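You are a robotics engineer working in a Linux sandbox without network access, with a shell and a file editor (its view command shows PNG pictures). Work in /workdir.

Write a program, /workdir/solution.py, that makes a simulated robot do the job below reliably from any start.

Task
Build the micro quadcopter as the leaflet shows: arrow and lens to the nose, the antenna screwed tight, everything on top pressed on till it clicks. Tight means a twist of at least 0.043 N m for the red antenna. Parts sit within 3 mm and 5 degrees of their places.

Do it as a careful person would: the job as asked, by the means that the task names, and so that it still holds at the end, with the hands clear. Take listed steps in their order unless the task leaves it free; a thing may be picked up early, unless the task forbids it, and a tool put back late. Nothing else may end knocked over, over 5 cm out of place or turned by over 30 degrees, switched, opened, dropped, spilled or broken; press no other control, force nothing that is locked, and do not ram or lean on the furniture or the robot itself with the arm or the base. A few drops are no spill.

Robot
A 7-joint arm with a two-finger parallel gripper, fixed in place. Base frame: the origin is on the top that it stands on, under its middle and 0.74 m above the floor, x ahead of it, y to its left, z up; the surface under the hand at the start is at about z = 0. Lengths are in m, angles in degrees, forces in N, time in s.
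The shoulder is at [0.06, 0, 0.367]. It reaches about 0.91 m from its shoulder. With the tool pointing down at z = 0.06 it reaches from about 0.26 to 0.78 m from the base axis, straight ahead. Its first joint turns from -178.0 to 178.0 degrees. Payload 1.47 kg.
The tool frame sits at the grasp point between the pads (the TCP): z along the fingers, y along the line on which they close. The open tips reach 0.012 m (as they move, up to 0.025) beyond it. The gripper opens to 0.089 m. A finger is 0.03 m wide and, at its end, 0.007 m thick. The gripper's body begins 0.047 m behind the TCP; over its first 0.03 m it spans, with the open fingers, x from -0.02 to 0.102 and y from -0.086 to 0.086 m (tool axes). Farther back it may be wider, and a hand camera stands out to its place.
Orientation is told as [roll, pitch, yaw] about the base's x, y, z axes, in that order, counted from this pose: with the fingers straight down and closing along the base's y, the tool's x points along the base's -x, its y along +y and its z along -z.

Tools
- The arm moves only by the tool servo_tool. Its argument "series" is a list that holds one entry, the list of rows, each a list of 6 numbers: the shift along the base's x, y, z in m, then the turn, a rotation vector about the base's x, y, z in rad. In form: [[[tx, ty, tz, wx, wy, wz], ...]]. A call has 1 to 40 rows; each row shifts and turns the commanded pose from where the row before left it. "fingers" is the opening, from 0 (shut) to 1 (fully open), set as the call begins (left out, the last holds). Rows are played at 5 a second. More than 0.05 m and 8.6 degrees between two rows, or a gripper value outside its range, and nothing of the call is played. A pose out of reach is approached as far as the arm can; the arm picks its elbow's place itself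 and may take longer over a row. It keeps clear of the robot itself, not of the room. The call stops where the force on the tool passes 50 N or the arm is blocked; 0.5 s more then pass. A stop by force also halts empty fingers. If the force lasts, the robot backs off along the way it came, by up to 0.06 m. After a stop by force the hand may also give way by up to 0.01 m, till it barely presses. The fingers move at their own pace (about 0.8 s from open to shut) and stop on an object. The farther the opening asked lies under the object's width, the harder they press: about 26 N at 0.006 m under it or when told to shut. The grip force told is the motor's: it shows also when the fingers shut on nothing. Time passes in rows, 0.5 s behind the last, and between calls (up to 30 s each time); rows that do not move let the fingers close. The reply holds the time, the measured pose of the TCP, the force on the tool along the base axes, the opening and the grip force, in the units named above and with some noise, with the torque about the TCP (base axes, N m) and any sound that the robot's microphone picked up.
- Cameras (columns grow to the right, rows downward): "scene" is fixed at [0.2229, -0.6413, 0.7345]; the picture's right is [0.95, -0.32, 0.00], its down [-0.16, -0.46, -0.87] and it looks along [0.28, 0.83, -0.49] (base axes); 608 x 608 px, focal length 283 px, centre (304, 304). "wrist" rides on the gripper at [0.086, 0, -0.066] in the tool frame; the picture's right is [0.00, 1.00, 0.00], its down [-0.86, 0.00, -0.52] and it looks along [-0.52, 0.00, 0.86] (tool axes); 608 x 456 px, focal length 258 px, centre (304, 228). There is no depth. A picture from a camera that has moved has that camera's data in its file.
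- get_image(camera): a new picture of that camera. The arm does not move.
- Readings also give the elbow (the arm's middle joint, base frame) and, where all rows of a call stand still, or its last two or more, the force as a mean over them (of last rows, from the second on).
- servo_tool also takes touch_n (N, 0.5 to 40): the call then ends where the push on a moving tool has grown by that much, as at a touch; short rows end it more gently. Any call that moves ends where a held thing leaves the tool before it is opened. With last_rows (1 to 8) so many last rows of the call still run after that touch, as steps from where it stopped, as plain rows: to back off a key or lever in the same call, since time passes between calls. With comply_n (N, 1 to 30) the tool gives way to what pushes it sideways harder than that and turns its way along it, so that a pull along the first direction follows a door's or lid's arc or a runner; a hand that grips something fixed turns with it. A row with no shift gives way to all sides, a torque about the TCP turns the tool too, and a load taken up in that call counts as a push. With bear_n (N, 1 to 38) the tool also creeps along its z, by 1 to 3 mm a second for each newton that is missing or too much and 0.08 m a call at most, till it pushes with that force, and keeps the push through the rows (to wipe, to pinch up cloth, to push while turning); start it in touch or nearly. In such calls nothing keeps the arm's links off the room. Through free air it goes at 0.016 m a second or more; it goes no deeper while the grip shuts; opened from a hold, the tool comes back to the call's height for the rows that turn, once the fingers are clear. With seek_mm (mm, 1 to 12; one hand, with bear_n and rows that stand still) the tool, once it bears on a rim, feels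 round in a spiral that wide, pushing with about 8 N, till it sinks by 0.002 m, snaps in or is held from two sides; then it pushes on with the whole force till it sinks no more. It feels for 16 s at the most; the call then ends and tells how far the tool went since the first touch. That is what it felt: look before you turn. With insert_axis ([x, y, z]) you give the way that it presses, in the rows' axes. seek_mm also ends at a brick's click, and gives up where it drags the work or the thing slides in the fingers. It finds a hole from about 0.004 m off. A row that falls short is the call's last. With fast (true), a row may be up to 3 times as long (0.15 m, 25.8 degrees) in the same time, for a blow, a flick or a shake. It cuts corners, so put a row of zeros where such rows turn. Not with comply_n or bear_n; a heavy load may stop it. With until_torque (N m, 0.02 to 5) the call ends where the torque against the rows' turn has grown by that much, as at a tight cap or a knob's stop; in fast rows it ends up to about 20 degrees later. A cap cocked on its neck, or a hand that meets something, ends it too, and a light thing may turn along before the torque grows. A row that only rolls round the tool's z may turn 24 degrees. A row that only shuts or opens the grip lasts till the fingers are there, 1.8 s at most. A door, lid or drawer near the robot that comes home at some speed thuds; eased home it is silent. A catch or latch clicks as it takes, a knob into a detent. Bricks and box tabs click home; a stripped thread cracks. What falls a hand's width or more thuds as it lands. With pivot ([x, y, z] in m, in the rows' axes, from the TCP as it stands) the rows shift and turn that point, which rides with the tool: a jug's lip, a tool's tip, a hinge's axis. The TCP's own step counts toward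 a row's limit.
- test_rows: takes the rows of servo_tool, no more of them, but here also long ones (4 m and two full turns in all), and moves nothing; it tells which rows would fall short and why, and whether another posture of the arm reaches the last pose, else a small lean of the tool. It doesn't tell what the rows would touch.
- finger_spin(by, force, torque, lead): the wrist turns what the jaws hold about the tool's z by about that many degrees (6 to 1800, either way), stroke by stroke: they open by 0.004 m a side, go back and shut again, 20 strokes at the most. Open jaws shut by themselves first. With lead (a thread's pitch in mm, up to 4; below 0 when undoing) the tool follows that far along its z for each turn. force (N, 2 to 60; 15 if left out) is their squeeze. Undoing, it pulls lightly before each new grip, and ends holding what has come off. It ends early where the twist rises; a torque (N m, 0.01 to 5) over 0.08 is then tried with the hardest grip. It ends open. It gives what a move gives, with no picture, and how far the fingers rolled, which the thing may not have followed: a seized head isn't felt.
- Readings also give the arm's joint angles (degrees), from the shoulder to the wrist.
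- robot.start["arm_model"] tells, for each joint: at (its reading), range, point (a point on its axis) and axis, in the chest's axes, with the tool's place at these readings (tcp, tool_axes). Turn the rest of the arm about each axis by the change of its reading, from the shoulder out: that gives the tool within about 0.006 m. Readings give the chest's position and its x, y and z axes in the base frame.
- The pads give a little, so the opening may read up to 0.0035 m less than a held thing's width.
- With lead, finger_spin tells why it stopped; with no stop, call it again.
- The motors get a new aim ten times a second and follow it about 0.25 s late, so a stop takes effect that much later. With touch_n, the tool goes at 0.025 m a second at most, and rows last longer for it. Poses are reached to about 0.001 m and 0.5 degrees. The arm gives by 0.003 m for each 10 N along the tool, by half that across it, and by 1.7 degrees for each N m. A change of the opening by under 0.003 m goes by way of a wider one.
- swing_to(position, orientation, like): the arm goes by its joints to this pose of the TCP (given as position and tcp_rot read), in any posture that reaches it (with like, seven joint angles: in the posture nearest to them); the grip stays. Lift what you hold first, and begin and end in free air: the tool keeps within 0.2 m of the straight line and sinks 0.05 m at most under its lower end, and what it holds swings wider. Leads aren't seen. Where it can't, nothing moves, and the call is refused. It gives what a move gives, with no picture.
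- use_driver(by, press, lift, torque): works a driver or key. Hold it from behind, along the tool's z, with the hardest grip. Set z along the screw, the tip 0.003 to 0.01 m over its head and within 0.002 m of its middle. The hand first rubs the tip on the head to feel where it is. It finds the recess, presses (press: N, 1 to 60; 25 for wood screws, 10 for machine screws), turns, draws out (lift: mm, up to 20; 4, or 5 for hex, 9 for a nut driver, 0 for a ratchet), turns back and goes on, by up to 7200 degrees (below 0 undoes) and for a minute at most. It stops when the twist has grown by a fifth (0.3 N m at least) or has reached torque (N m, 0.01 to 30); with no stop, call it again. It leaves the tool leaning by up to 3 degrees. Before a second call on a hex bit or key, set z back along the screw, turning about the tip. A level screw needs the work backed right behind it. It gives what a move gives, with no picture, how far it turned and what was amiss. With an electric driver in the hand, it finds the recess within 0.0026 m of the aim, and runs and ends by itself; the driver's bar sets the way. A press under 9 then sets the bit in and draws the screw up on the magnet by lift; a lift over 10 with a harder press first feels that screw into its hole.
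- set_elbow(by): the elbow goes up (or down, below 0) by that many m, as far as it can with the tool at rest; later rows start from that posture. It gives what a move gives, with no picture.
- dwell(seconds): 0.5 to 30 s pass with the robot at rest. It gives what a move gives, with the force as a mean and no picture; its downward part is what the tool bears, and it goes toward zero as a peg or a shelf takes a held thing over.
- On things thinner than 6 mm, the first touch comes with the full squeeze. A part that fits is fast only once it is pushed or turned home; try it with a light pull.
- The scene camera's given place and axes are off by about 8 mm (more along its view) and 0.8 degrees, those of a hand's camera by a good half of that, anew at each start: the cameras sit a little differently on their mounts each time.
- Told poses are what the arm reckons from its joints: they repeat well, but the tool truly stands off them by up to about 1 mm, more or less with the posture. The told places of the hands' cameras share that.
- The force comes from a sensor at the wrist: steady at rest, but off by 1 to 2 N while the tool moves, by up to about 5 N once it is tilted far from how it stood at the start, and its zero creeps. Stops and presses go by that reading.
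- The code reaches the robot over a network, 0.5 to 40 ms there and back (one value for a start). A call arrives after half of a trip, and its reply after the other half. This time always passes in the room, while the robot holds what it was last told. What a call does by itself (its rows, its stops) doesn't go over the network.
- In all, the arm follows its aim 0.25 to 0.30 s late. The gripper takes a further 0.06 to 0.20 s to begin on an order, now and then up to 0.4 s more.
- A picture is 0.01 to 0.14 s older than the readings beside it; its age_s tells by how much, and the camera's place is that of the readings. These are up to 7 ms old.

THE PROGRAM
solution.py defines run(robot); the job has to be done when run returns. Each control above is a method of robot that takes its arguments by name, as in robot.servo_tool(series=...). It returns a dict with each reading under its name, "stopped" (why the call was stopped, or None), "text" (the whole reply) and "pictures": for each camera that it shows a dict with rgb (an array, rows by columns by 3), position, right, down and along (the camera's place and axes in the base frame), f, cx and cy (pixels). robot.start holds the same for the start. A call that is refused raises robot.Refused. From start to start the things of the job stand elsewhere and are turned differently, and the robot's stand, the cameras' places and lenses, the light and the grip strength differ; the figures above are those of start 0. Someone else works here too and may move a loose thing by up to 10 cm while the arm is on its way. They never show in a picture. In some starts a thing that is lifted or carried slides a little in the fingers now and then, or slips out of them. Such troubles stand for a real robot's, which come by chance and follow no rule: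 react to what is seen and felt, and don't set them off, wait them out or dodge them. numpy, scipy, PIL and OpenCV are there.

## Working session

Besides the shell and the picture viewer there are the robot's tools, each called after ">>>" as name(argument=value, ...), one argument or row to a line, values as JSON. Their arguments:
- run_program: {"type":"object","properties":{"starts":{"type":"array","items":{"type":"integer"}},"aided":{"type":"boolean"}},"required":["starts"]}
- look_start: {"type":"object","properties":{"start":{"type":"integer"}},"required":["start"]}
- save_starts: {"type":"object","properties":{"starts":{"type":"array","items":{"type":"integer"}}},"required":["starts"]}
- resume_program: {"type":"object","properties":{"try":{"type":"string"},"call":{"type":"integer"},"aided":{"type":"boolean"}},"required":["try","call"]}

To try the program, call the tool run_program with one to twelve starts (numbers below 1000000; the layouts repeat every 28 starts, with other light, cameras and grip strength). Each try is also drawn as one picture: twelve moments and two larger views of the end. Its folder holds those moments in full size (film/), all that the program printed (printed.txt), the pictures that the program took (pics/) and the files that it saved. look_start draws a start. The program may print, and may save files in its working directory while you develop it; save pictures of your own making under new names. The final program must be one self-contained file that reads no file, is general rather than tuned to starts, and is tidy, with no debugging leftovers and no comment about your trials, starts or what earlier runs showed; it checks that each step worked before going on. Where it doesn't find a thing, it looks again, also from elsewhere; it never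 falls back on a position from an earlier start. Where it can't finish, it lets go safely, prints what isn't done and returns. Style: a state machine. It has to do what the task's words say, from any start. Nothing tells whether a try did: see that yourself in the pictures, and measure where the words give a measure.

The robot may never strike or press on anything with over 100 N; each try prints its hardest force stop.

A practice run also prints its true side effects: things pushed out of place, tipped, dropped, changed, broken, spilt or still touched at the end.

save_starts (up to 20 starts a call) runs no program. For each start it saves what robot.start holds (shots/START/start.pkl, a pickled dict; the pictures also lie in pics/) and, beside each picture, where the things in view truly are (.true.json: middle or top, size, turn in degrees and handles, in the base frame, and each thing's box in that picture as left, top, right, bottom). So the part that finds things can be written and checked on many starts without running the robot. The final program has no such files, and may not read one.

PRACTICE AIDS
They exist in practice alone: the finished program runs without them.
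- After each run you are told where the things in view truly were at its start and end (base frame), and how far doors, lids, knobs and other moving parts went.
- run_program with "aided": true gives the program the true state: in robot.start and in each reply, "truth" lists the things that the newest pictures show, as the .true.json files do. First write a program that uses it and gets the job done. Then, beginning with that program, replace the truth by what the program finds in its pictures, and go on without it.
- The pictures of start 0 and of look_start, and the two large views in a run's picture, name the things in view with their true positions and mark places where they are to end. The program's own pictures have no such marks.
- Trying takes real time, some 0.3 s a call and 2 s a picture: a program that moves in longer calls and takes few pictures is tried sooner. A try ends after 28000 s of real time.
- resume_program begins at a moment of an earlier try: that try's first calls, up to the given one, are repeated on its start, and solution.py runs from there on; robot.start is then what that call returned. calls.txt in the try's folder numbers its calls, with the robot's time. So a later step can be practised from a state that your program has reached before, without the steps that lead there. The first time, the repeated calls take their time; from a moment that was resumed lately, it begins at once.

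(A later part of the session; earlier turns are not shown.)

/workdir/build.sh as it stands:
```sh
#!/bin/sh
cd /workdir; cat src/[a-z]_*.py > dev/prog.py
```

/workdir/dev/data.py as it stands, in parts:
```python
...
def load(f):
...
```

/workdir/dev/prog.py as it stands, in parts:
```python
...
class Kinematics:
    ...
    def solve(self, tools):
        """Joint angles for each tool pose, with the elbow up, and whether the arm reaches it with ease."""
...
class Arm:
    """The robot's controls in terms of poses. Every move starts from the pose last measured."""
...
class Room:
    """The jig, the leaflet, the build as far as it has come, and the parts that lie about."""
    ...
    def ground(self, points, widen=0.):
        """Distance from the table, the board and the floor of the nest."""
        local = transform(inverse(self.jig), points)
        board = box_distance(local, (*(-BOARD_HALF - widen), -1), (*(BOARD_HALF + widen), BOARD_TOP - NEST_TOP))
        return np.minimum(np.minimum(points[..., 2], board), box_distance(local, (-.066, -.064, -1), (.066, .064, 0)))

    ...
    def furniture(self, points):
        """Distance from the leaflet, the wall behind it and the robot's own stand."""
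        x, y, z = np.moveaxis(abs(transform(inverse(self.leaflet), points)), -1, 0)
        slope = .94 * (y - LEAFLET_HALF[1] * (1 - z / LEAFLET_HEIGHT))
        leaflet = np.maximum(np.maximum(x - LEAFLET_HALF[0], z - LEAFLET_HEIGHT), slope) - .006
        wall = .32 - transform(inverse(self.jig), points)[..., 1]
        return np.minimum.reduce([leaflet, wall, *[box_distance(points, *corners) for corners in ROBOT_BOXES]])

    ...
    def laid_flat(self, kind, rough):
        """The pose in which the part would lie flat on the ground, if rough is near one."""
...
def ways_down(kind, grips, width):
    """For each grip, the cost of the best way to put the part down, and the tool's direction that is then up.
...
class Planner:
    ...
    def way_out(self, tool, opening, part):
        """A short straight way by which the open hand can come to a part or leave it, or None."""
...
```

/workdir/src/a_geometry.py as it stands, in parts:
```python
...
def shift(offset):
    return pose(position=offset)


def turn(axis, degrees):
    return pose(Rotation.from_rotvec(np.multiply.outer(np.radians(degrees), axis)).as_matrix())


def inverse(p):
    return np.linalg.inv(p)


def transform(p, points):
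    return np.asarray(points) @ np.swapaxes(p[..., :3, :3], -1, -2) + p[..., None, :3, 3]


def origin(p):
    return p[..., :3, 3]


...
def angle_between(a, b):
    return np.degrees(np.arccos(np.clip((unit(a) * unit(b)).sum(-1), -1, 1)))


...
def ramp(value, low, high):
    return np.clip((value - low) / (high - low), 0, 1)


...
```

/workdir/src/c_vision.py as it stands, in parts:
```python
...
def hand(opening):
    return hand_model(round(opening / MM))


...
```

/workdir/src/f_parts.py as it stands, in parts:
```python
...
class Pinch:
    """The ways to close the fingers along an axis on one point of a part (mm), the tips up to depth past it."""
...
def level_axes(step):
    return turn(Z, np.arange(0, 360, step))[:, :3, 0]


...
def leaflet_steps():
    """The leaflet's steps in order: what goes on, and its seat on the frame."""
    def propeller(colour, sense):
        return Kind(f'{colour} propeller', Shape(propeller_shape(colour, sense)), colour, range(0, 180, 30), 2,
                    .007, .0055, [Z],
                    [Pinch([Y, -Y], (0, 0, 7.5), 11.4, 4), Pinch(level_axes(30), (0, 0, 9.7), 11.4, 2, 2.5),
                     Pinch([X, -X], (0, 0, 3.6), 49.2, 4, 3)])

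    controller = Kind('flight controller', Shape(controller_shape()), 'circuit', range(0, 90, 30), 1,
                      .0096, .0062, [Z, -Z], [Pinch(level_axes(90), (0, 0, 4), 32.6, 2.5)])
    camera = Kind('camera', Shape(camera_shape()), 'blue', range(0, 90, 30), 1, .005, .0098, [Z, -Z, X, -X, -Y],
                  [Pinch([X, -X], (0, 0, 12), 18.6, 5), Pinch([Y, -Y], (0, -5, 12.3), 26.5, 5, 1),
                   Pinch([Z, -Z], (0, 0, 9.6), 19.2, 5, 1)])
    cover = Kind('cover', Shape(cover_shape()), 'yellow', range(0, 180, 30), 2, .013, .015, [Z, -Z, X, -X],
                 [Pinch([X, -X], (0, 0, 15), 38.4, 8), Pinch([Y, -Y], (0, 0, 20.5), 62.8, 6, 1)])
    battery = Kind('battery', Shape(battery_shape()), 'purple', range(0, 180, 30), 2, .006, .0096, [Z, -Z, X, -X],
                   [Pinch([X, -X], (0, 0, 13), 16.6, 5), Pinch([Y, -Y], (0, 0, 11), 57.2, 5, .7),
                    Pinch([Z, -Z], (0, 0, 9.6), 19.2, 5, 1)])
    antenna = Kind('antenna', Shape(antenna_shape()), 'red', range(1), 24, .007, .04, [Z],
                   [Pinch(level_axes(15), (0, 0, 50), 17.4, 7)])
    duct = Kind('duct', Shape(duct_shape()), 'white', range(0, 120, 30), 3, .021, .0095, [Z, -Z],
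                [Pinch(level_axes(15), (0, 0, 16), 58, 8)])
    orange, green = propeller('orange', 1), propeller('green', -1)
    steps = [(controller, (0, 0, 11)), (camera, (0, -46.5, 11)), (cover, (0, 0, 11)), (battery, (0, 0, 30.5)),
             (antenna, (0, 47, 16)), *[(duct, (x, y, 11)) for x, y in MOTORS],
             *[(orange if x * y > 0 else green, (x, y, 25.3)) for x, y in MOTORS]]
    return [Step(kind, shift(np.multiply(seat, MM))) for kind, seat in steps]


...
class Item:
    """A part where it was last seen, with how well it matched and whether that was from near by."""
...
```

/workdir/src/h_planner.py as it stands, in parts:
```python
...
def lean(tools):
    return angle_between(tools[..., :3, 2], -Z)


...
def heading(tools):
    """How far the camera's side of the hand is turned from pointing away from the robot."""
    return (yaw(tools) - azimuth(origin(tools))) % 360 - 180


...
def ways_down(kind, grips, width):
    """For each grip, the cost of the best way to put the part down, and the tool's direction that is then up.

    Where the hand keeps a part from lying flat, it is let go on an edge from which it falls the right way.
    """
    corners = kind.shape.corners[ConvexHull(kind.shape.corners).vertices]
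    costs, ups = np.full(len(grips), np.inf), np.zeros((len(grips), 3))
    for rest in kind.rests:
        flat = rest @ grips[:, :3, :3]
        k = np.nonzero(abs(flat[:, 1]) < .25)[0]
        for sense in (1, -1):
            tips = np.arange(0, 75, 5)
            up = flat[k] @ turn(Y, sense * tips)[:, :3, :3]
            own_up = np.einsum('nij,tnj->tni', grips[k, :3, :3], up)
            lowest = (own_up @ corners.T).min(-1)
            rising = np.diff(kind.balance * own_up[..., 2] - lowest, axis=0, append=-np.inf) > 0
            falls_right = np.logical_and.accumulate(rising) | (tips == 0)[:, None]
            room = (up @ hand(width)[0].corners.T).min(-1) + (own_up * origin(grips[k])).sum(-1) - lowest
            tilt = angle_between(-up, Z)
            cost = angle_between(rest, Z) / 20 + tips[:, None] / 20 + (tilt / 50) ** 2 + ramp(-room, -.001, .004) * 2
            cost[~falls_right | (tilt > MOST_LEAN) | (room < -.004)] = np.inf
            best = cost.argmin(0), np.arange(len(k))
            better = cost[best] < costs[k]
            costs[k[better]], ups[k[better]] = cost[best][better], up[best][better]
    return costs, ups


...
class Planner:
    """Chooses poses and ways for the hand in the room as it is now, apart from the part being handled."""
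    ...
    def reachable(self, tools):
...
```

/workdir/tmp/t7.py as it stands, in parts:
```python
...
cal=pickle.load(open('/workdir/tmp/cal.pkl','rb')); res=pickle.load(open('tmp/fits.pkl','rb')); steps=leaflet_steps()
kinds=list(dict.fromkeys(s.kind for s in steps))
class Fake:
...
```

```bash
cd /workdir && python - <<'E'
s=open('src/h_planner.py').read()
s=s.replace("+ ramp(-room, -.001, .004) * 2","+ 4 * ramp(-room, -.001, .015)").replace("(room < -.004)] = np.inf","(room < -kind.may_drop)] = np.inf")
s=s.replace("(room < -kind.may_drop)","(room < (0 if kind.name == 'antenna' else -.015))")
open('src/h_planner.py','w').write(s)
s=open('src/f_parts.py').read()
s=s.replace("[Pinch(level_axes(90), (0, 0, 4), 32.6, 2.5)])","""[Pinch(level_axes(90), (0, 0, 4), 32.6, 2.5),
                                               *[Pinch([X, -X], (0, y, 4), 32.6, 2.5, 1) for y in (-9, 9)],
                                               *[Pinch([Y, -Y], (x, 0, 4), 32.6, 2.5, 1) for x in (-9, 9)]])""")
open('src/f_parts.py','w').write(s)
E
./build.sh; python tmp/t7.py 17 25; cat > tmp/t8.py <<'E'
import sys; sys.argv=['x','none']; exec(open('tmp/t7.py').read())
f=[f for f in RUNS if f.endswith('t4/log.pkl')][0]
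start,shots,parts,things=load(f); B,m,g=cal[f]; arm=Arm(Fake(start)); room=Room(B)
L=[x for x in things if 'leaflet' in x['name']][0]; room.leaflet=shift([*L['centre'][:2],0])@turn(Z,L['yaw'])
t,T=[(t,T) for ff,t,T,s in res if ff==f and 'cover' in t['name']][0]; item=Item(kinds[2],T); room.loose=[item]; P=Planner(arm,room,item)
print(T,L,origin(inverse(B)@T))
for pinch in item.kind.pinches:
    tools=T@pinch.tools; tools=tools[lean(tools)<67]; pts=transform(tools,hand(pinch.width)[1])
    a=room.ground(pts,.0015).min(1)>.0007; b=room.furniture(pts).min(1)>.0007; c=P.reachable(tools); e=arm.kinematics.solve(tools)[1]
    print(pinch.width,len(tools),a.sum(),b.sum(),c.sum(),e.sum(),(a&b).sum(),(a&c).sum(),(a&b&c).sum(),(a&b&e).sum())
    print(sorted({(int(lean(t)),int(heading(t)),bool(x),bool(y),bool(z)) for t,x,y,z in zip(tools[a],b[a],c[a],e[a])}))
E
python tmp/t8.py
```

```text
_start17
   cover r0.58 tilt47: [w38+7 lean45 slant9 head52] 0.3s
   batter r0.74 tilt90: [w57+16 lean20 slant70 head-81] down lean45 tilt25 [w16+16 lean0 slant0 head87] 0.5s
   orange r0.67 tilt158: NOGRIP 0.2s
   total 5.0s
_start25
   flight r0.82 tilt180: [w32+16 lean10 slant170 head-7] down lean9 tilt180 [w32+16 lean0 slant0 head50] 0.8s
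   duct r0.39 tilt0: [w58+16 lean29 slant29 head-1] 0.6s
   green  r0.85 tilt0: [w11+16 lean30 slant30 head46] 0.4s
   total 5.6s
[[-0.31 -0.95  0.08  0.69]
 [ 0.83 -0.23  0.51  0.43]
 [-0.46  0.23  0.86  0.01]
 [ 0.    0.    0.    1.  ]] {'name': 'quadcopter leaflet', 'centre': [0.409, 0.535, 0.133], 'size': [0.42, 0.193, 0.265], 'yaw': 1.0, 'tilt': 0, 'foot_top_z': [0.0, 0.265]} [ 0.26  0.15 -0.02]
0.0384 504 264 110 0 157 34 0 0 0
[(27, -16, False, False, False), (27, -15, False, False, False), (27, -13, False, False, False), (27, 163, False, False, False), (27, 164, False, False, False), (27, 166, False, False, False), (30, -18, False, False, False), (30, -18, True, False, False), (30, -17, False, False, False), (30, -17, True, False, False), (30, 161, False, False, False), (30, 162, False, False, False), (31, -11, False, False, False), (31, -10, False, False, False), (31, 168, False, False, False), (31, 169, False, False, False), (36, -21, True, False, False), (36, -20, False, False, False), (36, -20, True, False, False), (36, -8, False, False, False), (36, -8, False, False, True), (36, 158, False, False, False), (36, 159, False, False, False), (36, 171, False, False, False), (36, 171, False, False, True), (43, -23, True, False, False), (43, -6, False, False, True), (43, -5, False, False, True), (43, 156, False, False, False), (43, 173, False, False, True), (43, 174, False, False, True), (50, 153, False, False, False), (50, 153, True, False, False), (50, 154, True, False, False), (51, -3, False, False, True), (59, 0, False, False, True), (59, 150, False, False, False), (59, 150, True, False, False), (59, 151, False, False, False), (59, 151, True, False, False)]
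0.0628 546 405 339 0 0 255 0 0 0
[(13, -112, True, False, False), (13, -111, True, False, False), (13, -110, True, False, False), (13, 67, True, False, False), (13, 68, True, False, False), (13, 69, True, False, False), (15, -111, True, False, False), (15, -110, True, False, False), (15, -109, True, False, False), (15, 68, False, False, False), (15, 69, False, False, False), (15, 69, True, False, False), (15, 70, True, False, False), (17, -113, True, False, False), (17, -112, True, False, False), (17, -111, True, False, False), (17, 66, True, False, False), (17, 67, True, False, False), (17, 68, True, False, False), (22, -110, False, False, False), (22, -109, False, False, False), (22, -109, True, False, False), (22, -108, True, False, False), (22, 69, False, False, False), (22, 70, False, False, False), (22, 71, False, False, False), (25, -113, True, False, False), (25, -112, True, False, False), (25, 66, True, False, False), (25, 67, True, False, False), (30, -109, False, False, False), (30, -108, False, False, False), (30, -107, False, False, False), (30, 70, False, False, False), (30, 71, False, False, False), (30, 72, False, False, False), (34, -114, True, False, False), (34, -113, True, False, False), (34, 65, True, False, False), (34, 66, True, False, False), (40, -107, False, False, False), (40, -106, False, False, False), (40, 72, False, False, False), (40, 73, False, False, False), (43, -115, True, False, False), (43, -114, True, False, False), (43, 64, True, False, False), (43, 65, True, False, False), (49, -106, False, False, False), (49, -105, False, False, False), (49, 74, False, False, False), (52, 62, True, False, False), (52, 63, True, False, False), (59, -104, False, False, False), (62, 61, True, False, False), (62, 62, True, False, False)]
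```

```bash
cd /workdir && cat > tmp/t9.py <<'E'
import sys; sys.argv=['x','none']; exec(open('tmp/t7.py').read())
for tag,name,kind in (('t17','orange',[k for k in kinds if 'orange' in k.name][0]),('t25','flight',kinds[0])):
    f=[f for f in RUNS if f.endswith(tag+'/log.pkl')][0]
    start,shots,parts,things=load(f); B,m,g=cal[f]; arm=Arm(Fake(start)); room=Room(B)
    t,T=[(t,T) for ff,t,T,s in res if ff==f and name in t['name'] and t['tilt']>100][0]
    fl=room.laid_flat(kind,T); T=T if fl is None else fl
    item=Item(kind,T); room.loose=[item]; P=Planner(arm,room,item); print(origin(T),transform(T,kind.shape.corners)[:,2].min())
    for pinch in kind.pinches:
        tools=T@pinch.tools; k=np.nonzero(lean(tools)<67)[0]; pts=transform(tools[k],hand(pinch.width)[1])
        k=k[room.ground(pts,.0015).min(1)>.0007]
        c,up=ways_down(kind,pinch.tools[k],pinch.width); r=P.reachable(tools[k])
        print(round(pinch.width,4),len(k),r.sum(),[(int(lean(tools[k[i]])),int(heading(tools[k[i]])),round(c[i],1),int(angle_between(-up[i],Z)),int(angle_between(pinch.tools[k[i],:3,:3]@up[i],Z)),int(r[i]),int(P.way_out(tools[k[i]],pinch.width+.007,item) is not None)) for i in np.argsort(c)[:5]], lean(tools[k]).max(initial=0))
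E
python tmp/t9.py | sed 's/np.float64//g'
```

```text
[0.62 0.12 0.01] -0.0001573801129914655
0.0114 55 28 [(60, -21, (3.6), 45, 54, 1, 0), (51, -20, (4.1), 45, 65, 1, 0), (31, 161, (5.6), 64, 65, 1, 0), (21, -14, (inf), 90, 90, 1, 1), (8, -16, (inf), 90, 90, 1, 1)] 60.93679293460832
0.0114 10 10 [(2, -44, (inf), 90, 90, 1, 0), (2, -43, (inf), 90, 90, 1, 0), (2, -43, (inf), 90, 90, 1, 0), (9, -43, (inf), 90, 90, 1, 0), (19, -44, (inf), 90, 90, 1, 0)] 19.08251280266246
0.0492 0 0 [] 0.0
[ 0.29 -0.71  0.01] 0.0
0.0326 560 70 [(0, -7, (9.0), 0, 180, 0, 1), (0, -7, (9.0), 0, 180, 0, 1), (0, -7, (9.0), 0, 180, 0, 1), (0, -7, (9.0), 0, 180, 0, 1), (0, 82, (9.0), 0, 180, 0, 1)] 60.00000000000011
0.0326 280 61 [(59, 172, (7.9), 55, 65, 0, 1), (59, 172, (8.0), 55, 65, 0, 1), (59, 172, (8.0), 55, 65, 0, 1), (0, -7, (9.0), 0, 180, 0, 1), (0, -7, (9.0), 0, 180, 0, 1)] 60.00000000000011
0.0326 245 66 [(0, -7, (9.0), 0, 180, 0, 1), (0, -7, (9.0), 0, 180, 0, 1), (0, -7, (9.0), 0, 180, 0, 1), (0, -7, (9.0), 0, 180, 0, 1), (0, -7, (9.0), 0, 180, 0, 1)] 60.00000000000011
0.0326 280 0 [(59, -99, (7.9), 55, 65, 0, 1), (59, -99, (8.0), 55, 65, 0, 1), (59, -99, (8.0), 55, 65, 0, 1), (0, -97, (9.0), 0, 180, 0, 1), (0, -98, (9.0), 0, 180, 0, 1)] 60.00000000000001
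0.0326 280 0 [(60, 84, (7.9), 55, 65, 0, 1), (60, 84, (8.0), 55, 65, 0, 1), (60, 84, (8.0), 55, 65, 0, 1), (0, -96, (9.0), 0, 180, 0, 1), (0, -97, (9.0), 0, 180, 0, 1)] 60.00000000000001
```

```bash
cd /workdir && ls && cat build.sh && wc -l src/* && cat src/a_geometry.py src/b_models.py
```

```text
build.sh
dev
pics
runs
shots
solution.py
src
start0
tmp
#!/bin/sh
cd /workdir; cat src/[a-z]_*.py > dev/prog.py
  306 src/a_geometry.py
   63 src/b_models.py
  234 src/c_vision.py
   73 src/d_search.py
  116 src/e_arm.py
  104 src/f_parts.py
  233 src/g_room.py
  240 src/h_planner.py
  379 src/i_builder.py
 1748 total
"""Builds the micro quadcopter.

The wrist camera finds the frame and the parts by fitting solid models to its pictures. A planner
picks grips that clear the surroundings, and sets a part down to grip it anew where no single grip
takes it to its seat. A state machine takes the parts in the leaflet's order and checks every step.

Poses are 4x4 matrices. Lengths are in m and angles in degrees; only the models are drawn in mm.
"""
from contextlib import suppress
from dataclasses import dataclass, field, replace
from enum import Enum, auto
from functools import cached_property, lru_cache, partial
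from itertools import islice

import cv2
import numpy as np
from scipy.spatial import ConvexHull, KDTree
from scipy.spatial.transform import Rotation

cv2.setNumThreads(1)


# ---------------------------------------------------------------------------------------- geometry

MM = 0.001
X, Y, Z = np.eye(3)
norm = np.linalg.norm


def unit(v):
    v = np.asarray(v, float)
    return v / np.maximum(norm(v, axis=-1, keepdims=True), 1e-12)


def pose(rotation=np.eye(3), position=(0, 0, 0)):
    rotation, position = np.asarray(rotation), np.asarray(position)
    result = np.zeros(np.broadcast_shapes(rotation.shape[:-2], position.shape[:-1]) + (4, 4))
    result[..., :3, :3], result[..., :3, 3], result[..., 3, 3] = rotation, position, 1
    return result


def shift(offset):
    return pose(position=offset)


def turn(axis, degrees):
    return pose(Rotation.from_rotvec(np.multiply.outer(np.radians(degrees), axis)).as_matrix())


def inverse(p):
    return np.linalg.inv(p)


def transform(p, points):
    return np.asarray(points) @ np.swapaxes(p[..., :3, :3], -1, -2) + p[..., None, :3, 3]


def origin(p):
    return p[..., :3, 3]


def difference(a, b):
    """The shift and the rotation vector (rad) that take pose a to pose b."""
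    spin = Rotation.from_matrix(b[..., :3, :3] @ np.swapaxes(a[..., :3, :3], -1, -2))
    return np.concatenate([origin(b) - origin(a), spin.as_rotvec()], axis=-1)


def advance(p, step):
    """Undoes difference()."""
    spin = Rotation.from_rotvec(step[..., 3:]).as_matrix()
    return pose(spin @ p[..., :3, :3], origin(p) + step[..., :3])


def apart(a, b):
    step = difference(a, b)
    return norm(step[..., :3], axis=-1), np.degrees(norm(step[..., 3:], axis=-1))


def angle_between(a, b):
    return np.degrees(np.arccos(np.clip((unit(a) * unit(b)).sum(-1), -1, 1)))


def align(a, b):
    """The smallest rotation that takes direction a to direction b."""
    axis = np.cross(a, b)
    if norm(axis) < 1e-9:
        axis = np.cross(a, [0.6, 0.8, 0] if abs(a[2]) > 0.5 else Z)
    return turn(unit(axis), angle_between(a, b))


def directions(count):
    """Unit vectors spread evenly over the sphere."""
    k = np.arange(count)
    height = 1 - (2 * k + 1) / count
    ring, around = np.sqrt(1 - height ** 2), k * np.pi * (3 - np.sqrt(5))
    return np.c_[ring * np.cos(around), ring * np.sin(around), height]


def grid(*axes):
    return np.stack(np.meshgrid(*axes, indexing='ij'), -1).reshape(-1, len(axes))


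def ramp(value, low, high):
    return np.clip((value - low) / (high - low), 0, 1)


def box_distance(points, low, high):
    """Signed distance from points to an axis-parallel box."""
    beyond = np.maximum(np.asarray(low) - points, points - np.asarray(high))
    return norm(np.maximum(beyond, 0), axis=-1) + np.minimum(beyond.max(-1), 0)


# ----------------------------------------------------------------------------------------- colours

CHROMA = {'yellow': (.54, .54), 'orange': (.69, .24), 'red': (.69, 0), 'purple': (0, -.35),
          'blue': (-.36, -.29), 'green': (-.44, .34), 'circuit': (-.13, .19), 'white': (.05, .04),
          'board': (-.14, 0), 'wood': (.29, .19)}
COLOURS = [*CHROMA, 'black', 'label']
NOTHING = -1


@lru_cache
def colour_table():
    """For each colour and each coarse RGB value, how far that value is of this colour (0 to 1)."""
    rgb = grid(*[np.arange(2, 256, 4, dtype=np.float32)] * 3)
    red, green, blue = rgb.T
    level = rgb.max(1)
    chroma = np.c_[red - (green + blue) / 2, .866 * (green - blue)] / (level[:, None] + 10)
    table = []
    for name, own in CHROMA.items():
        share = np.ones(len(rgb))
        for rival, other in CHROMA.items():
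            if rival != name and (name, rival) not in (('green', 'circuit'), ('blue', 'board')):
                way = np.subtract(own, other)
                share = np.minimum(share, (chroma - other) @ way / (way @ way))
        if name == 'blue':
            share = np.minimum(share, -chroma[:, 1] / .26)
        table.append(ramp(share, .1, .7) * (ramp(level, 35, 65) if name == 'white' else 1))
    return np.array(table + [ramp(level, 85, 50), ramp(chroma[:, 1], -.13, -.04)], np.float32)


def likeness(rgb, colour):
    index = np.clip(rgb, 0, 255).astype(np.int32) >> 2
    return colour_table()[colour, (index[..., 0] << 12) + (index[..., 1] << 6) + index[..., 2]]


# ------------------------------------------------------------------------------------------ solids

def prism(outline, z0, z1):
    return np.array([(x, y, z) for z in (z0, z1) for x, y in outline], float)


def box(x0, x1, y0, y1, z0, z1):
    return prism([(x0, y0), (x1, y0), (x1, y1), (x0, y1)], z0, z1)


def circle(radius, sides):
    around = np.arange(sides) * 2 * np.pi / sides
    return np.c_[np.cos(around), np.sin(around)] * radius * 2 / (1 + np.cos(np.pi / sides))


def lathe(profile, at=(0, 0), sides=16):
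    return np.array([(x, y, z) for radius, z in profile for x, y in circle(radius, sides) + at])


def cylinder(radius, z0, z1, at=(0, 0), sides=16):
    return lathe([(radius, z0), (radius, z1)], at, sides)


def tube(inner, outer, z0, z1, sides):
    a, b = circle(inner, sides), circle(outer, sides)
    return [prism([a[k - 1], a[k], b[k - 1], b[k]], z0, z1) for k in range(sides)]


def plate(half_x, half_y, corner, z0, z1):
    centres = grid([corner - half_x, half_x - corner], [corner - half_y, half_y - corner])
    return prism([c + p for c in centres for p in circle(corner, 12)], z0, z1)


def bevelled(half_x, half_y, height, bevel):
    return np.vstack([box(i - half_x, half_x - i, j - half_y, half_y - j, k, height - k)
                      for i, j, k in bevel * (1 - np.eye(3))])


def mirrored(solid, axis=X):
    return [solid, solid * (1 - 2 * axis)]


def painted(colour, *solids):
    return [(colour, solid) for solid in solids]


class Shape:
    """A body made of coloured convex solids, each given by its corners in mm."""
    SIGHTS = directions(150)
    SKETCH = 64

    def __init__(self, solids):
        self.colours = np.array([COLOURS.index(colour) for colour, _ in solids] + [NOTHING])
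        self.hulls = [ConvexHull(corners * MM) for _, corners in solids]
        self.corners = np.vstack([hull.points[hull.vertices] for hull in self.hulls])
        self.middle = (self.corners.min(0) + self.corners.max(0)) / 2
        self.radius = norm(self.corners - self.middle, axis=1).max()
        faces = [hull.equations[np.unique(hull.equations.round(6), axis=0, return_index=True)[1]]
                 for hull in self.hulls]
        self.planes = np.vstack(faces).astype(np.float32)
        self.first_plane = np.cumsum([0] + [len(f) for f in faces[:-1]])
        self.sketches = {}

    def distance(self, points):
        """A lower bound of each point's distance from the body, below zero inside it."""
        heights = self.planes[:, :3] @ points.T.astype(np.float32) + self.planes[:, 3:]
        return np.maximum.reduceat(heights, self.first_plane).min(0)

    def cast(self, eye, rays):
        """The solid that each ray meets first (-1 for none), and after how many ray lengths."""
        slope = rays.astype(np.float32) @ self.planes[:, :3].T
        height = (self.planes[:, :3] @ eye + self.planes[:, 3]).astype(np.float32)
        reach = -height / np.where(slope == 0, 1e-12, slope)
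        enter = np.maximum.reduceat(np.where(slope < 0, reach, -1), self.first_plane, axis=1)
        leave = np.minimum.reduceat(np.where(slope < 0, np.inf, reach), self.first_plane, axis=1)
        enter = np.where((enter < leave) & (enter > 0), enter, np.inf)
        depth = enter.min(1)
        return np.where(np.isfinite(depth), enter.argmin(1), -1), depth

    @cached_property
    def edges(self):
        """Points along all edges, shuffled: place, direction, both face normals and the solid."""
        rows, chance = [], np.random.default_rng(0)
        for index, hull in enumerate(self.hulls):
            face, corner = np.nonzero(hull.neighbors > np.arange(len(hull.simplices))[:, None])
            a, b = (hull.points[hull.simplices[face, (corner + k) % 3]] for k in (1, 2))
            left, right = hull.equations[face, :3], hull.equations[hull.neighbors[face, corner], :3]
            count = (norm(b - a, axis=1) / MM + chance.random(len(a))).astype(int)
            count[(left * right).sum(1) > .9999] = 0
            k = np.repeat(np.arange(len(a)), count)
            along = (np.arange(len(k)) - (np.cumsum(count) - count)[k] + .5) / count[k]
            rows.append(np.c_[a[k] + along[:, None] * (b - a)[k], unit(b - a)[k], left[k], right[k],
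                              np.full(len(k), index)])
        rows = chance.permutation(np.vstack(rows))
        return (*np.split(rows[:, :12], 4, axis=1), rows[:, 12].astype(int))

    @cached_property
    def surface(self):
        """Points on the outer faces, shuffled: place, normal and the solid."""
        rows, chance = [], np.random.default_rng(0)
        for index, hull in enumerate(self.hulls):
            a, b, c = np.swapaxes(hull.points[hull.simplices], 0, 1)
            area = norm(np.cross(b - a, c - a), axis=1)
            k = chance.choice(len(a), int(hull.area / (1.5 * MM) ** 2) + 1, p=area / area.sum())
            u, v = np.sort(chance.random((2, len(k), 1)), axis=0)
            rows.append(np.c_[a[k] * u + b[k] * (v - u) + c[k] * (1 - v), hull.equations[k, :3],
                              np.full(len(k), index)])
        rows = chance.permutation(np.vstack(rows))
        rows = rows[self.distance(rows[:, :3] + rows[:, 3:6] * .05 * MM) > 0]
        return rows[:, :3], rows[:, 3:6], rows[:, 6].astype(int)

    @cached_property
    def cloud(self):
        """Points that cover the body about 2.5 mm apart, to test it against other bodies."""
        points = np.vstack([self.corners, self.edges[0], self.surface[0]])
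        return points[np.unique((points / (2.5 * MM)).round(), axis=0, return_index=True)[1]]

    def balanced(self, solids, count):
        """Picks among points on the given solids so that small patches of colour are not lost."""
        colours = self.colours[solids]
        rank = np.zeros(len(colours))
        for colour in np.unique(colours):
            total = (colours == colour).sum()
            rank[colours == colour] = np.arange(total) / np.sqrt(total)
        return np.argsort(rank)[:count]

    def outline(self, eye, count):
        """Edges seen from eye. A row: place, normal across the sight, colours inside and outside."""
        place, direction, left, right, solid = self.edges
        rays = place - eye
        facing = ((left * rays).sum(1) < 0).astype(int) + ((right * rays).sum(1) < 0)
        crease = (facing == 2) & ((left * right).sum(1) < .3)
        k = np.nonzero(((facing == 1) | crease) & (abs((direction * unit(rays)).sum(1)) < .95))[0]
        k = k[self.balanced(solid[k], 3 * count)]
        normal = unit(np.cross(direction[k], rays[k]))
        normal *= np.where((normal * (left[k] + right[k])).sum(1) < 0, -1, 1)[:, None]
        probes = rays[k] + np.multiply.outer([-.15 * MM, -.7 * MM, .7 * MM], normal)
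        hit, depth = (a.reshape(3, -1) for a in self.cast(eye, probes.reshape(-1, 3)))
        inside, outside = self.colours[solid[k]], self.colours[hit[2]]
        stepped = (depth[2] - 1) * norm(rays[k], axis=1) > 3 * MM
        shown = np.where(crease[k], hit[2] == solid[k], (inside != outside) | stepped)
        shown &= (hit[0] == solid[k]) & (self.colours[hit[1]] == inside)
        return np.c_[place[k], normal, inside, outside][shown][:count]

    def patches(self, eye, count):
        """Surface seen from eye. A row: place and colour."""
        place, normal, solid = self.surface
        k = np.nonzero((normal * unit(eye - place)).sum(1) > np.modf(place.sum(1) * 1e5)[0] ** 2)[0]
        k = k[self.balanced(solid[k], 2 * count)]
        k = k[self.cast(eye, place[k] - eye)[0] == solid[k]][:count]
        return np.c_[place[k], self.colours[solid[k]]]

    def sketch(self, eyes):
        """Outlines and patches for many eyes at once, from the nearest of a fixed set of sights."""
        nearest = ((eyes - self.middle) @ self.SIGHTS.T).argmax(1)
        for k in set(nearest) - set(self.sketches):
            eye = self.middle + .18 * self.SIGHTS[k]
            self.sketches[k] = [np.resize(rows, (self.SKETCH, rows.shape[1])).astype(np.float32)
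                                for rows in (self.outline(eye, self.SKETCH), self.patches(eye, self.SKETCH))]
        return [np.array(rows) for rows in zip(*[self.sketches[k] for k in nearest])]


# ------------------------------------------------------------------------------------------ models
# A part's origin is the middle of its underside. The frame's nose is at -y, its tail at +y.

MOTORS = grid([-50, 50], [-42, 42])


def frame_shape(zp=11.1, tp=2.5, zg=17.4, zm=25.3, bx=17.9, by=30.4, tx=11.9, ty=58, cx=11.1, cl=10.2, cy=-46.4, cw=1.2, cz=15.8, aw=3.7, ax=8, ay=12.2, rp=10.3, rm=6.7, sy=47, sr=3, sz=22.1, hr=3.9, hz=17.5, rs=1.2, zs=32.2):
    solids = painted('black', plate(bx, by, 5, zp - tp, zp), plate(tx, ty, 4, zp - tp, zp))
    for motor in MOTORS:
        root = np.sign(motor) * (ax, ay)
        side = unit(motor - root)[::-1] * (aw, -aw)
        arm = prism([root + side, root - side, motor - side, motor + side], zp - tp, zp)
        solids += painted('black', arm, cylinder(rp, zp - tp, zp, motor), cylinder(rm, 0, zg, motor))
        solids += painted('yellow', cylinder(rm, zg, zm, motor))
        solids += painted('white', cylinder(rs, zm, zs, motor, 6),
                          cylinder(.8, zp, 20.6, np.sign(motor) * 12.75, 6))
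    walls = mirrored(box(cx - cw, cx, -cl, cl, zp, cz)) + mirrored(box(-cx, cx, cl - cw, cl, zp, cz), Y)
    solids += painted('red', *[wall + cy * Y for wall in walls])
    solids += painted('white', *mirrored(cylinder(2, zp, 24, (0, 24.5), 8), Y))
    solids += painted('yellow', cylinder(sr, hz, sz, (0, sy), 12), cylinder(hr, zp, hz, (0, sy), 12))
    return solids


def controller_shape(h=16.3, z0=3, z1=5, g=12.8, gr=3, gz=7.3, c=7.9, cz=13.6, tb=6.5, ty=5.3, ta=7.5, k0=11.6, k1=15.8, ky=3.8, kz=7.9):
    grommets = [cylinder(gr, 0, gz, at, 12) for at in grid([-g, g], [-g, g])]
    arrow = prism([(-tb, ty), (tb, ty), (0, -ta)], cz, cz + .2)
    return (painted('circuit', plate(h, h, 3, z0, z1)) + painted('blue', *grommets)
            + painted('black', box(-c, c, -c, c, z1, cz))
            + painted('white', arrow, *mirrored(box(k0, k1, -ky, ky, z1, kz))))


def camera_shape(h=9.3, hy=8.3, z=19.2, b=0.7, r=5.4, l=18.2, lz=12.3):
    lens = cylinder(r, -l, -hy, (0, lz))[:, [0, 2, 1]]
    return painted('blue', bevelled(h, hy, z, b)) + painted('black', lens)


def cover_shape(hx=19.2, hy=20.5, z0=17.8, z1=19.5, tx=10.9, ty=31.4, s0=17.8, sy=19.8, sz=4.1, r=4.4, py=24.6, r0=9.2, r1=10.9, ry=20, rz=25.2, e0=29.8, e1=31.4, ex=5.7, ez=23.2):
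    return painted('yellow', box(-hx, hx, -hy, hy, z0, z1), box(-tx, tx, -ty, ty, z0, z1),
                   *mirrored(box(s0, hx, -sy, sy, sz, z0)), *mirrored(box(r0, r1, -ry, ry, z1, rz)),
                   *mirrored(cylinder(r, 0, z0, (0, py), 12), Y), *mirrored(box(-ex, ex, e0, e1, z1, ez), Y))


def battery_shape(hx=8.3, hy=28.6, z=19.2, b=1.3, lx=5.4, l0=-13, l1=22.8):
    return painted('purple', bevelled(hx, hy, z, b)) + painted('label', box(-lx, lx, l0, l1, z, z + .1))


def antenna_shape(r=8.7, z0=41.1, z1=59.2, b=0.9, sr=1.6, nr=5, nz=8.5, cr=3.6, cz=11):
    return (painted('red', lathe([(r - b, z0), (r, z0 + b), (r, z1 - b), (r - b, z1)]))
            + painted('black', cylinder(sr, cz, z0, sides=8))
            + painted('yellow', cylinder(nr, 0, nz, sides=12), cylinder(cr, nz, cz, sides=12)))


def duct_shape(r1=29, r0=26.8, z=21.8, h0=7.8, h1=10.6, hz=5.8, sw=1.3, sz=2.4):
    spokes = transform(turn(Z, [0, 120, 240]), box(-sw, sw, h1 - .5, r0 + .5, 0, sz))
    return painted('white', *tube(r0, r1, 0, z, 24), *tube(h0, h1, 0, hz, 12), *spokes)


def propeller_shape(colour='orange', hand=1, r=5.7, z=12.5, z1=11.2, r1=3.9, bc=15, bl=9.6, bw=4.8, bz=3.6, pitch=23):
    blade = transform(turn(X, hand * pitch), prism(circle(1, 16) * (bl, bw), -.3, .3)) + (bc, 0, bz)
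    return (painted(colour, lathe([(r, 0), (r, z1), (r1, z)]), blade, blade * (-1, -1, 1))
            + painted('black', cylinder(1.8, -.1, 0, sides=8)))
```

```bash
cd /workdir && cat src/c_vision.py src/d_search.py
```

```text
# -------------------------------------------------------------------------------------------- hand

FULL_OPENING = 0.0889
FINGERS_DOWN = pose(np.diag([-1., 1, -1]))


def fingertip(opening):
    """How far the fingertips reach beyond the TCP."""
    return np.sqrt(.055 ** 2 - (opening / 2 - .009) ** 2) - .03004


def finger_solids(opening):
    pad, tip = opening / MM / 2, fingertip(opening) / MM
    sections = [(15, pad, pad + 7, tip), (15, pad, pad + 12, tip - 38), (17, pad + 2, pad + 35, tip - 56),
                (19, 12, 72, -100)]
    slices = [box(-x, x, inner, outer, z - .1, z) for x, inner, outer, z in sections]
    return [solid for pair in zip(slices, slices[1:]) for solid in mirrored(np.vstack(pair), Y)]


@lru_cache(maxsize=None)
def hand_model(opening_mm):
    """The hand as a shape in the tool's frame, and points along its edges."""
    camera = prism([(39, -60), (96, -60), (111, -80), (111, -128), (39, -128)], -51, 51)[:, [0, 2, 1]]
    knuckle = box(-21, 21, 45, 79 + opening_mm / 8, -100, min(opening_mm / 2 - 80, -45))
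    shape = Shape(painted('black', *finger_solids(opening_mm * MM), *mirrored(knuckle, Y), camera,
                          box(-43, 43, -64, 64, -170, -72)))
    place, *_, solid = shape.edges
    return shape, np.vstack([shape.corners, place[solid < 2][::2], place[solid >= 2][::12]])


def hand(opening):
    return hand_model(round(opening / MM))


# ------------------------------------------------------------------------------------------ vision

class View:
    """One wrist picture, with its colours evened out. Its camera stands at tool @ mount."""

    def __init__(self, picture, tool, opening, mount, gains=1):
        self.tool, self.opening, self.mount = tool, opening, mount
        self.focal, self.centre = picture['f'], np.array([picture['cx'], picture['cy']])
        rgb = picture['rgb'] * np.float32(gains)
        self.rgb = rgb * np.float32(125 / np.median(rgb[:len(rgb) * 2 // 3:4, ::4].max(-1)))

    @property
    def camera(self):
        return self.tool @ self.mount

    def pixels(self, local):
        return self.centre + self.focal * local[..., :2] / np.maximum(local[..., 2:], .01)

    def project(self, points):
        return self.pixels(transform(inverse(self.camera), points))

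    def rays(self, pixels):
        local = np.concatenate([(pixels - self.centre) / self.focal, np.ones_like(pixels[..., :1])], -1)
        return unit(local @ self.camera[:3, :3].T)

    def sample(self, pixels, image=None, method=cv2.INTER_LINEAR):
        image = self.rgb if image is None else image
        at = (pixels - .5).astype(np.float32).reshape(-1, pixels.shape[-2], 2)
        values = [cv2.remap(image, at[k:k + 30000], None, method) for k in range(0, len(at), 30000)]
        return np.concatenate(values).reshape(pixels.shape[:-1] + image.shape[2:])

    @cached_property
    def free(self):
        """1 where the picture shows the room, 0 where it may show the hand."""
        mask = np.zeros(self.rgb.shape[:2], np.uint8)
        mask[3:int(self.centre[1] + .62 * self.focal), 3:-3] = 1
        for solid in finger_solids(self.opening):
            corners = self.pixels(transform(inverse(self.mount), solid * MM))
            cv2.fillConvexPoly(mask, cv2.convexHull(corners.astype(np.int32)), 0)
        return cv2.erode(mask, np.ones((5, 5))).astype(np.float32)

    def shows(self, points):
        return self.sample(self.project(points), self.free) > .5


@dataclass
class Sight:
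    """A view as seen from the frame in which a pose is sought, with the bodies that may hide it."""
    view: View
    in_hand: bool = False
    hiding: list = field(default_factory=list)

    @property
    def camera(self):
        return self.view.mount if self.in_hand else self.view.camera

    def features(self, shape, poses, exact):
        """The outline and the patches of the shape at each pose, and the poses from the camera."""
        local = inverse(self.camera) @ poses
        eyes = origin(inverse(local))
        if not exact:
            return *shape.sketch(eyes), local
        count = 500 if shape.radius > .05 else 220
        return shape.outline(eyes[0], count)[None], shape.patches(eyes[0], 150)[None], local

    def seen(self, points, exact):
        """Which of these points (camera frame) nothing known stands in front of."""
        pixels = self.view.pixels(points)
        if self.in_hand:
            return (abs(pixels - self.view.centre) < self.view.centre - 4).all(-1)
        seen = self.view.sample(pixels, self.view.free) > .5
        for shape, at in self.hiding if exact else []:
            camera = inverse(at) @ self.camera
            rays = points[0] @ camera[:3, :3].T
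            near = norm(np.cross(unit(rays), shape.middle - origin(camera)), axis=1) < shape.radius
            if near.any():
                seen[0, near] &= shape.cast(origin(camera), rays[near])[1] > .995
        return seen

    def match(self, outline, local, reach, exact):
        """Looks across each model edge for the picture's edge, up to reach pixels either way.

        Returns the points in the camera frame, the gradient of their pixel offsets, the offsets
        found, the strength of each edge (0 to 1) and which points are in sight.
        """
        view = self.view
        points = transform(local, outline[..., :3])
        across = unit((outline[..., 3:6] @ np.swapaxes(local[:, :3, :3], 1, 2))[..., :2])
        step = max(reach / 6, .5 if exact else .75)
        gap = max(1, round(1.5 / step))
        half = int(np.ceil(reach / step))
        offsets = np.arange(-half - gap, half + gap + 1) * step
        lines = view.pixels(points)[..., None, :] + offsets[:, None] * across[..., None, :]
        if exact:
            along = across[..., None, ::-1] * (1, -1)
            rgb = sum(view.sample(lines + k * along, method=cv2.INTER_CUBIC) for k in (-1, 0, 1)) / 3
        else:
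            rgb = view.sample(lines)
        inside = outline[..., 6:7].astype(int)
        own = likeness(rgb, inside)
        before, after = own[..., :-2 * gap], own[..., 2 * gap:]
        alike = outline[..., 7:8] == inside
        colour = np.where(alike, .8 * np.minimum(before, after), before * (1 - .7 * after))
        colour = np.where(inside == COLOURS.index('white'), .3 + .7 * np.maximum(colour, .6 * before), colour)
        span = max(1, round(.9 / step))
        change = np.roll(rgb, -span, -2) - np.roll(rgb, span, -2)
        change = np.sqrt(np.einsum('...i,...i', change, change))[..., gap:-gap]
        offsets = offsets[gap:-gap]
        strength = colour * change / (change + 14) * 1.25
        best = (strength * np.exp(-.5 * (offsets / reach) ** 2)).argmax(-1)[..., None]
        for _ in range(2 if exact else 0):
            best = np.clip(best, 1, 2 * half - 1)
            best = best - 1 + np.take_along_axis(change, best + [-1, 0, 1], -1).argmax(-1)[..., None]
        best = np.clip(best, 1, 2 * half - 1)
        a, b, c = np.moveaxis(np.take_along_axis(change, best + [-1, 0, 1], -1), -1, 0)
        found = offsets[best[..., 0]] + step * np.clip((c - a) / np.maximum(4 * b - 2 * a - 2 * c, 1e-3), -1, 1)
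        slant = -(across * points[..., :2]).sum(-1, keepdims=True) / points[..., 2:]
        gradient = np.concatenate([across, slant], -1) * view.focal / points[..., 2:]
        strength = np.minimum(np.take_along_axis(strength, best, -1)[..., 0], 1)
        return points, gradient, found, strength, self.seen(points, exact)


LOOSE = (.02, .02, .02, 1, 1, 1)
FLAT = (.02, .02, 1e-5, 1e-4, 1e-4, 1)
IN_HAND = (.003, .001, .004, .03, .5, .3)


def robust_step(jacobian, offsets, weights, reach, drift, sigma):
    """The step that best explains the edge offsets, given the drift so far from a prior guess."""
    stiffness, step = 1 / np.square(sigma), np.zeros_like(drift)
    for spread in (reach, reach / 2, reach / 4):
        residual = offsets - np.einsum('nki,ni->nk', jacobian, step)
        weighted = np.swapaxes(jacobian * (weights / (1 + (residual / spread) ** 2))[..., None], 1, 2)
        step = np.linalg.solve(weighted @ jacobian + np.diag(stiffness),
                               weighted @ offsets[..., None] - (stiffness * drift)[..., None])[..., 0]
    return step


def pose_jacobian(camera, points, gradient, pivots):
    gradient = gradient @ camera[:3, :3].T
    return np.concatenate([gradient, np.cross(transform(camera, points) - pivots[:, None], gradient)], -1)


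def refine(shape, sights, poses, reaches, sigma=LOOSE, exact=False):
    """Draws each of the poses toward the edges in the pictures; an exact fit takes a single pose."""
    start = poses = poses @ shift(shape.middle)
    for reach in reaches:
        rows = []
        for sight in sights:
            outline, _, local = sight.features(shape, poses @ shift(-shape.middle), exact)
            points, gradient, found, strength, seen = sight.match(outline, local, reach, exact)
            weights = strength * seen * 150 / max(outline.shape[1], 1) / reach
            rows.append((pose_jacobian(sight.camera, points, gradient, origin(poses)), found, weights))
        rows = [np.concatenate(column, 1) for column in zip(*rows)]
        poses = advance(poses, robust_step(*rows, reach, difference(start, poses), sigma))
    return poses @ shift(-shape.middle)


def agreement(shape, sights, poses, exact=False):
    """How well the pictures bear out each pose, from 0 to 1."""
    total, weight = 0, 1e-6
    for sight in sights:
        outline, patches, local = sight.features(shape, poses, exact)
        _, _, found, strength, seen = sight.match(outline, local, 2, exact)
        edges = (strength * np.exp(-.5 * (found / (.8 if exact else 1.1)) ** 2) * seen).sum(1)
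        points = transform(local, patches[..., :3])
        shown = sight.seen(points, exact)
        colours = likeness(sight.view.sample(sight.view.pixels(points)), patches[..., 3].astype(int))
        share = seen.mean(1)
        total += share * (.6 * edges / (seen.sum(1) + 1) + .4 * (colours * shown).sum(1) / (shown.sum(1) + 1))
        weight += share
    return total / np.maximum(weight, .5)


def polish(shape, sights, start, sigma=LOOSE, reaches=(2.5, 1.5, 1.5)):
    fitted = refine(shape, sights, start[None], reaches, sigma, exact=True)
    return fitted[0], agreement(shape, sights, fitted, exact=True)[0]


def calibrate(shape, sights, start):
    """Fits the camera's mount together with the pose of a body that lies flat; returns both."""
    mount = told = sights[0].view.mount
    body = start
    for reach in (8, 6, 4, 3, 2, 1.5, 1.5):
        rows = []
        for sight in sights:
            outline, _, local = sight.features(shape, body[None], True)
            points, gradient, found, strength, seen = sight.match(outline, local, reach, True)
            of_body = pose_jacobian(sight.camera, points, gradient, origin(body)[None])
            of_mount = -pose_jacobian(mount, points, gradient, origin(mount)[None])
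            rows.append((np.concatenate([of_body, of_mount], -1), found, strength * seen / reach))
        rows = [np.concatenate(column, 1) for column in zip(*rows)]
        drift = np.r_[difference(start, body), difference(told, mount)][None]
        step = robust_step(*rows, reach, drift, FLAT + (.005,) * 3 + (.01,) * 3)[0]
        body, mount = advance(body, step[:6]), advance(mount, step[6:])
        for sight in sights:
            sight.view.mount = mount
    return body, mount


def colour_centre(colour, sights, guess, radius):
    """The point near guess on which the pictures centre a patch of this colour."""
    point = guess
    disc = grid(*[np.linspace(-1, 1, 41)] * 2)
    disc = disc[norm(disc, axis=1) < 1]
    for _ in range(3):
        stiffness = np.diag([1e-3, 1e-3, .05])
        pull = stiffness @ guess
        for sight in sights:
            view, local = sight.view, transform(inverse(sight.camera), point[None])[0]
            pixels = view.pixels(local) + disc * radius * view.focal / max(local[2], .05)
            weights = likeness(view.sample(pixels), COLOURS.index(colour)) ** 2
            weights = weights if sight.in_hand else weights * view.sample(pixels, view.free)
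            if weights.mean() > .005:
                ray = unit(sight.camera[:3, :3] @ np.r_[weights @ pixels / weights.sum() - view.centre, view.focal])
                across = np.eye(3) - np.outer(ray, ray)
                stiffness, pull = stiffness + across, pull + across @ origin(sight.camera)
        point = np.linalg.solve(stiffness, pull)
    return point


def blending(shape, colour, sights, fitted):
    """How much of what lies just around a fitted body has the body's own colour."""
    total, count = 0, 1
    for sight in sights:
        outline, _, local = sight.features(shape, fitted[None], True)
        rim = outline[:, outline[0, :, 7] == NOTHING]
        points = transform(local, rim[..., :3] + 3 * MM * rim[..., 3:6])
        if points.size:
            seen = sight.seen(points, True)
            total += (likeness(sight.view.sample(sight.view.pixels(points)), COLOURS.index(colour)) * seen).sum()
            count += seen.sum()
    return total / count


def distinct(poses, scores, count, degrees=12):
    """The best of the poses, leaving out those that repeat a better one."""
    kept = []
    for k in np.argsort(-scores):
        twins = (np.einsum('nij,ij->n', poses[kept, :3, :3], poses[k, :3, :3]) > 1 + 2 * np.cos(np.radians(degrees)))
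        if not (twins & (norm(origin(poses[kept]) - origin(poses[k]), axis=1) < 3 * MM)).any():
            kept.append(k)
        if len(kept) == count:
            break
    return poses[kept]


QUARTER_TURNS = pose(Rotation.create_group('O').as_matrix())


def search(shape, colour, spins, sights, guess, implausible, sigma=LOOSE):
    """Finds a body in any attitude near guess. Returns (pose, score) pairs, the best first."""
    place, _, solid = shape.surface
    patch = place[shape.colours[solid] == COLOURS.index(colour)]
    centre = patch.mean(0)
    point = colour_centre(colour, sights, guess, norm(patch - centre, axis=1).max() + 6 * MM)
    tilts = np.array([align(Z, up) for up in [Z, -Z, *directions(36)]])
    poses = shift(point) @ (tilts[:, None] @ turn(Z, spins)).reshape(-1, 4, 4) @ shift(-centre)
    scale = np.mean([s.view.focal / norm(origin(s.camera) - point) for s in sights])
    far = float(np.clip(.25 * shape.radius * scale, 4, 12))

    def narrow(poses, reaches, count):
        poses = refine(shape, sights, poses, reaches, sigma)
        return distinct(poses, agreement(shape, sights, poses) - implausible(poses), count)

    poses = narrow(poses, (far, far * .7, 4), 30)
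    poses = narrow(poses, (far * .6, 4, 3, 2), 6)
    twins = poses[0] @ shift(shape.middle) @ QUARTER_TURNS @ shift(-shape.middle)
    poses = narrow(np.concatenate([poses, twins]), (far * .6, 4, 3, 2), 4)
    fits = [polish(shape, sights, p, sigma) for p in poses]
    return sorted([(p, score - implausible(p[None])[0]) for p, score in fits], key=lambda fit: -fit[1])
```

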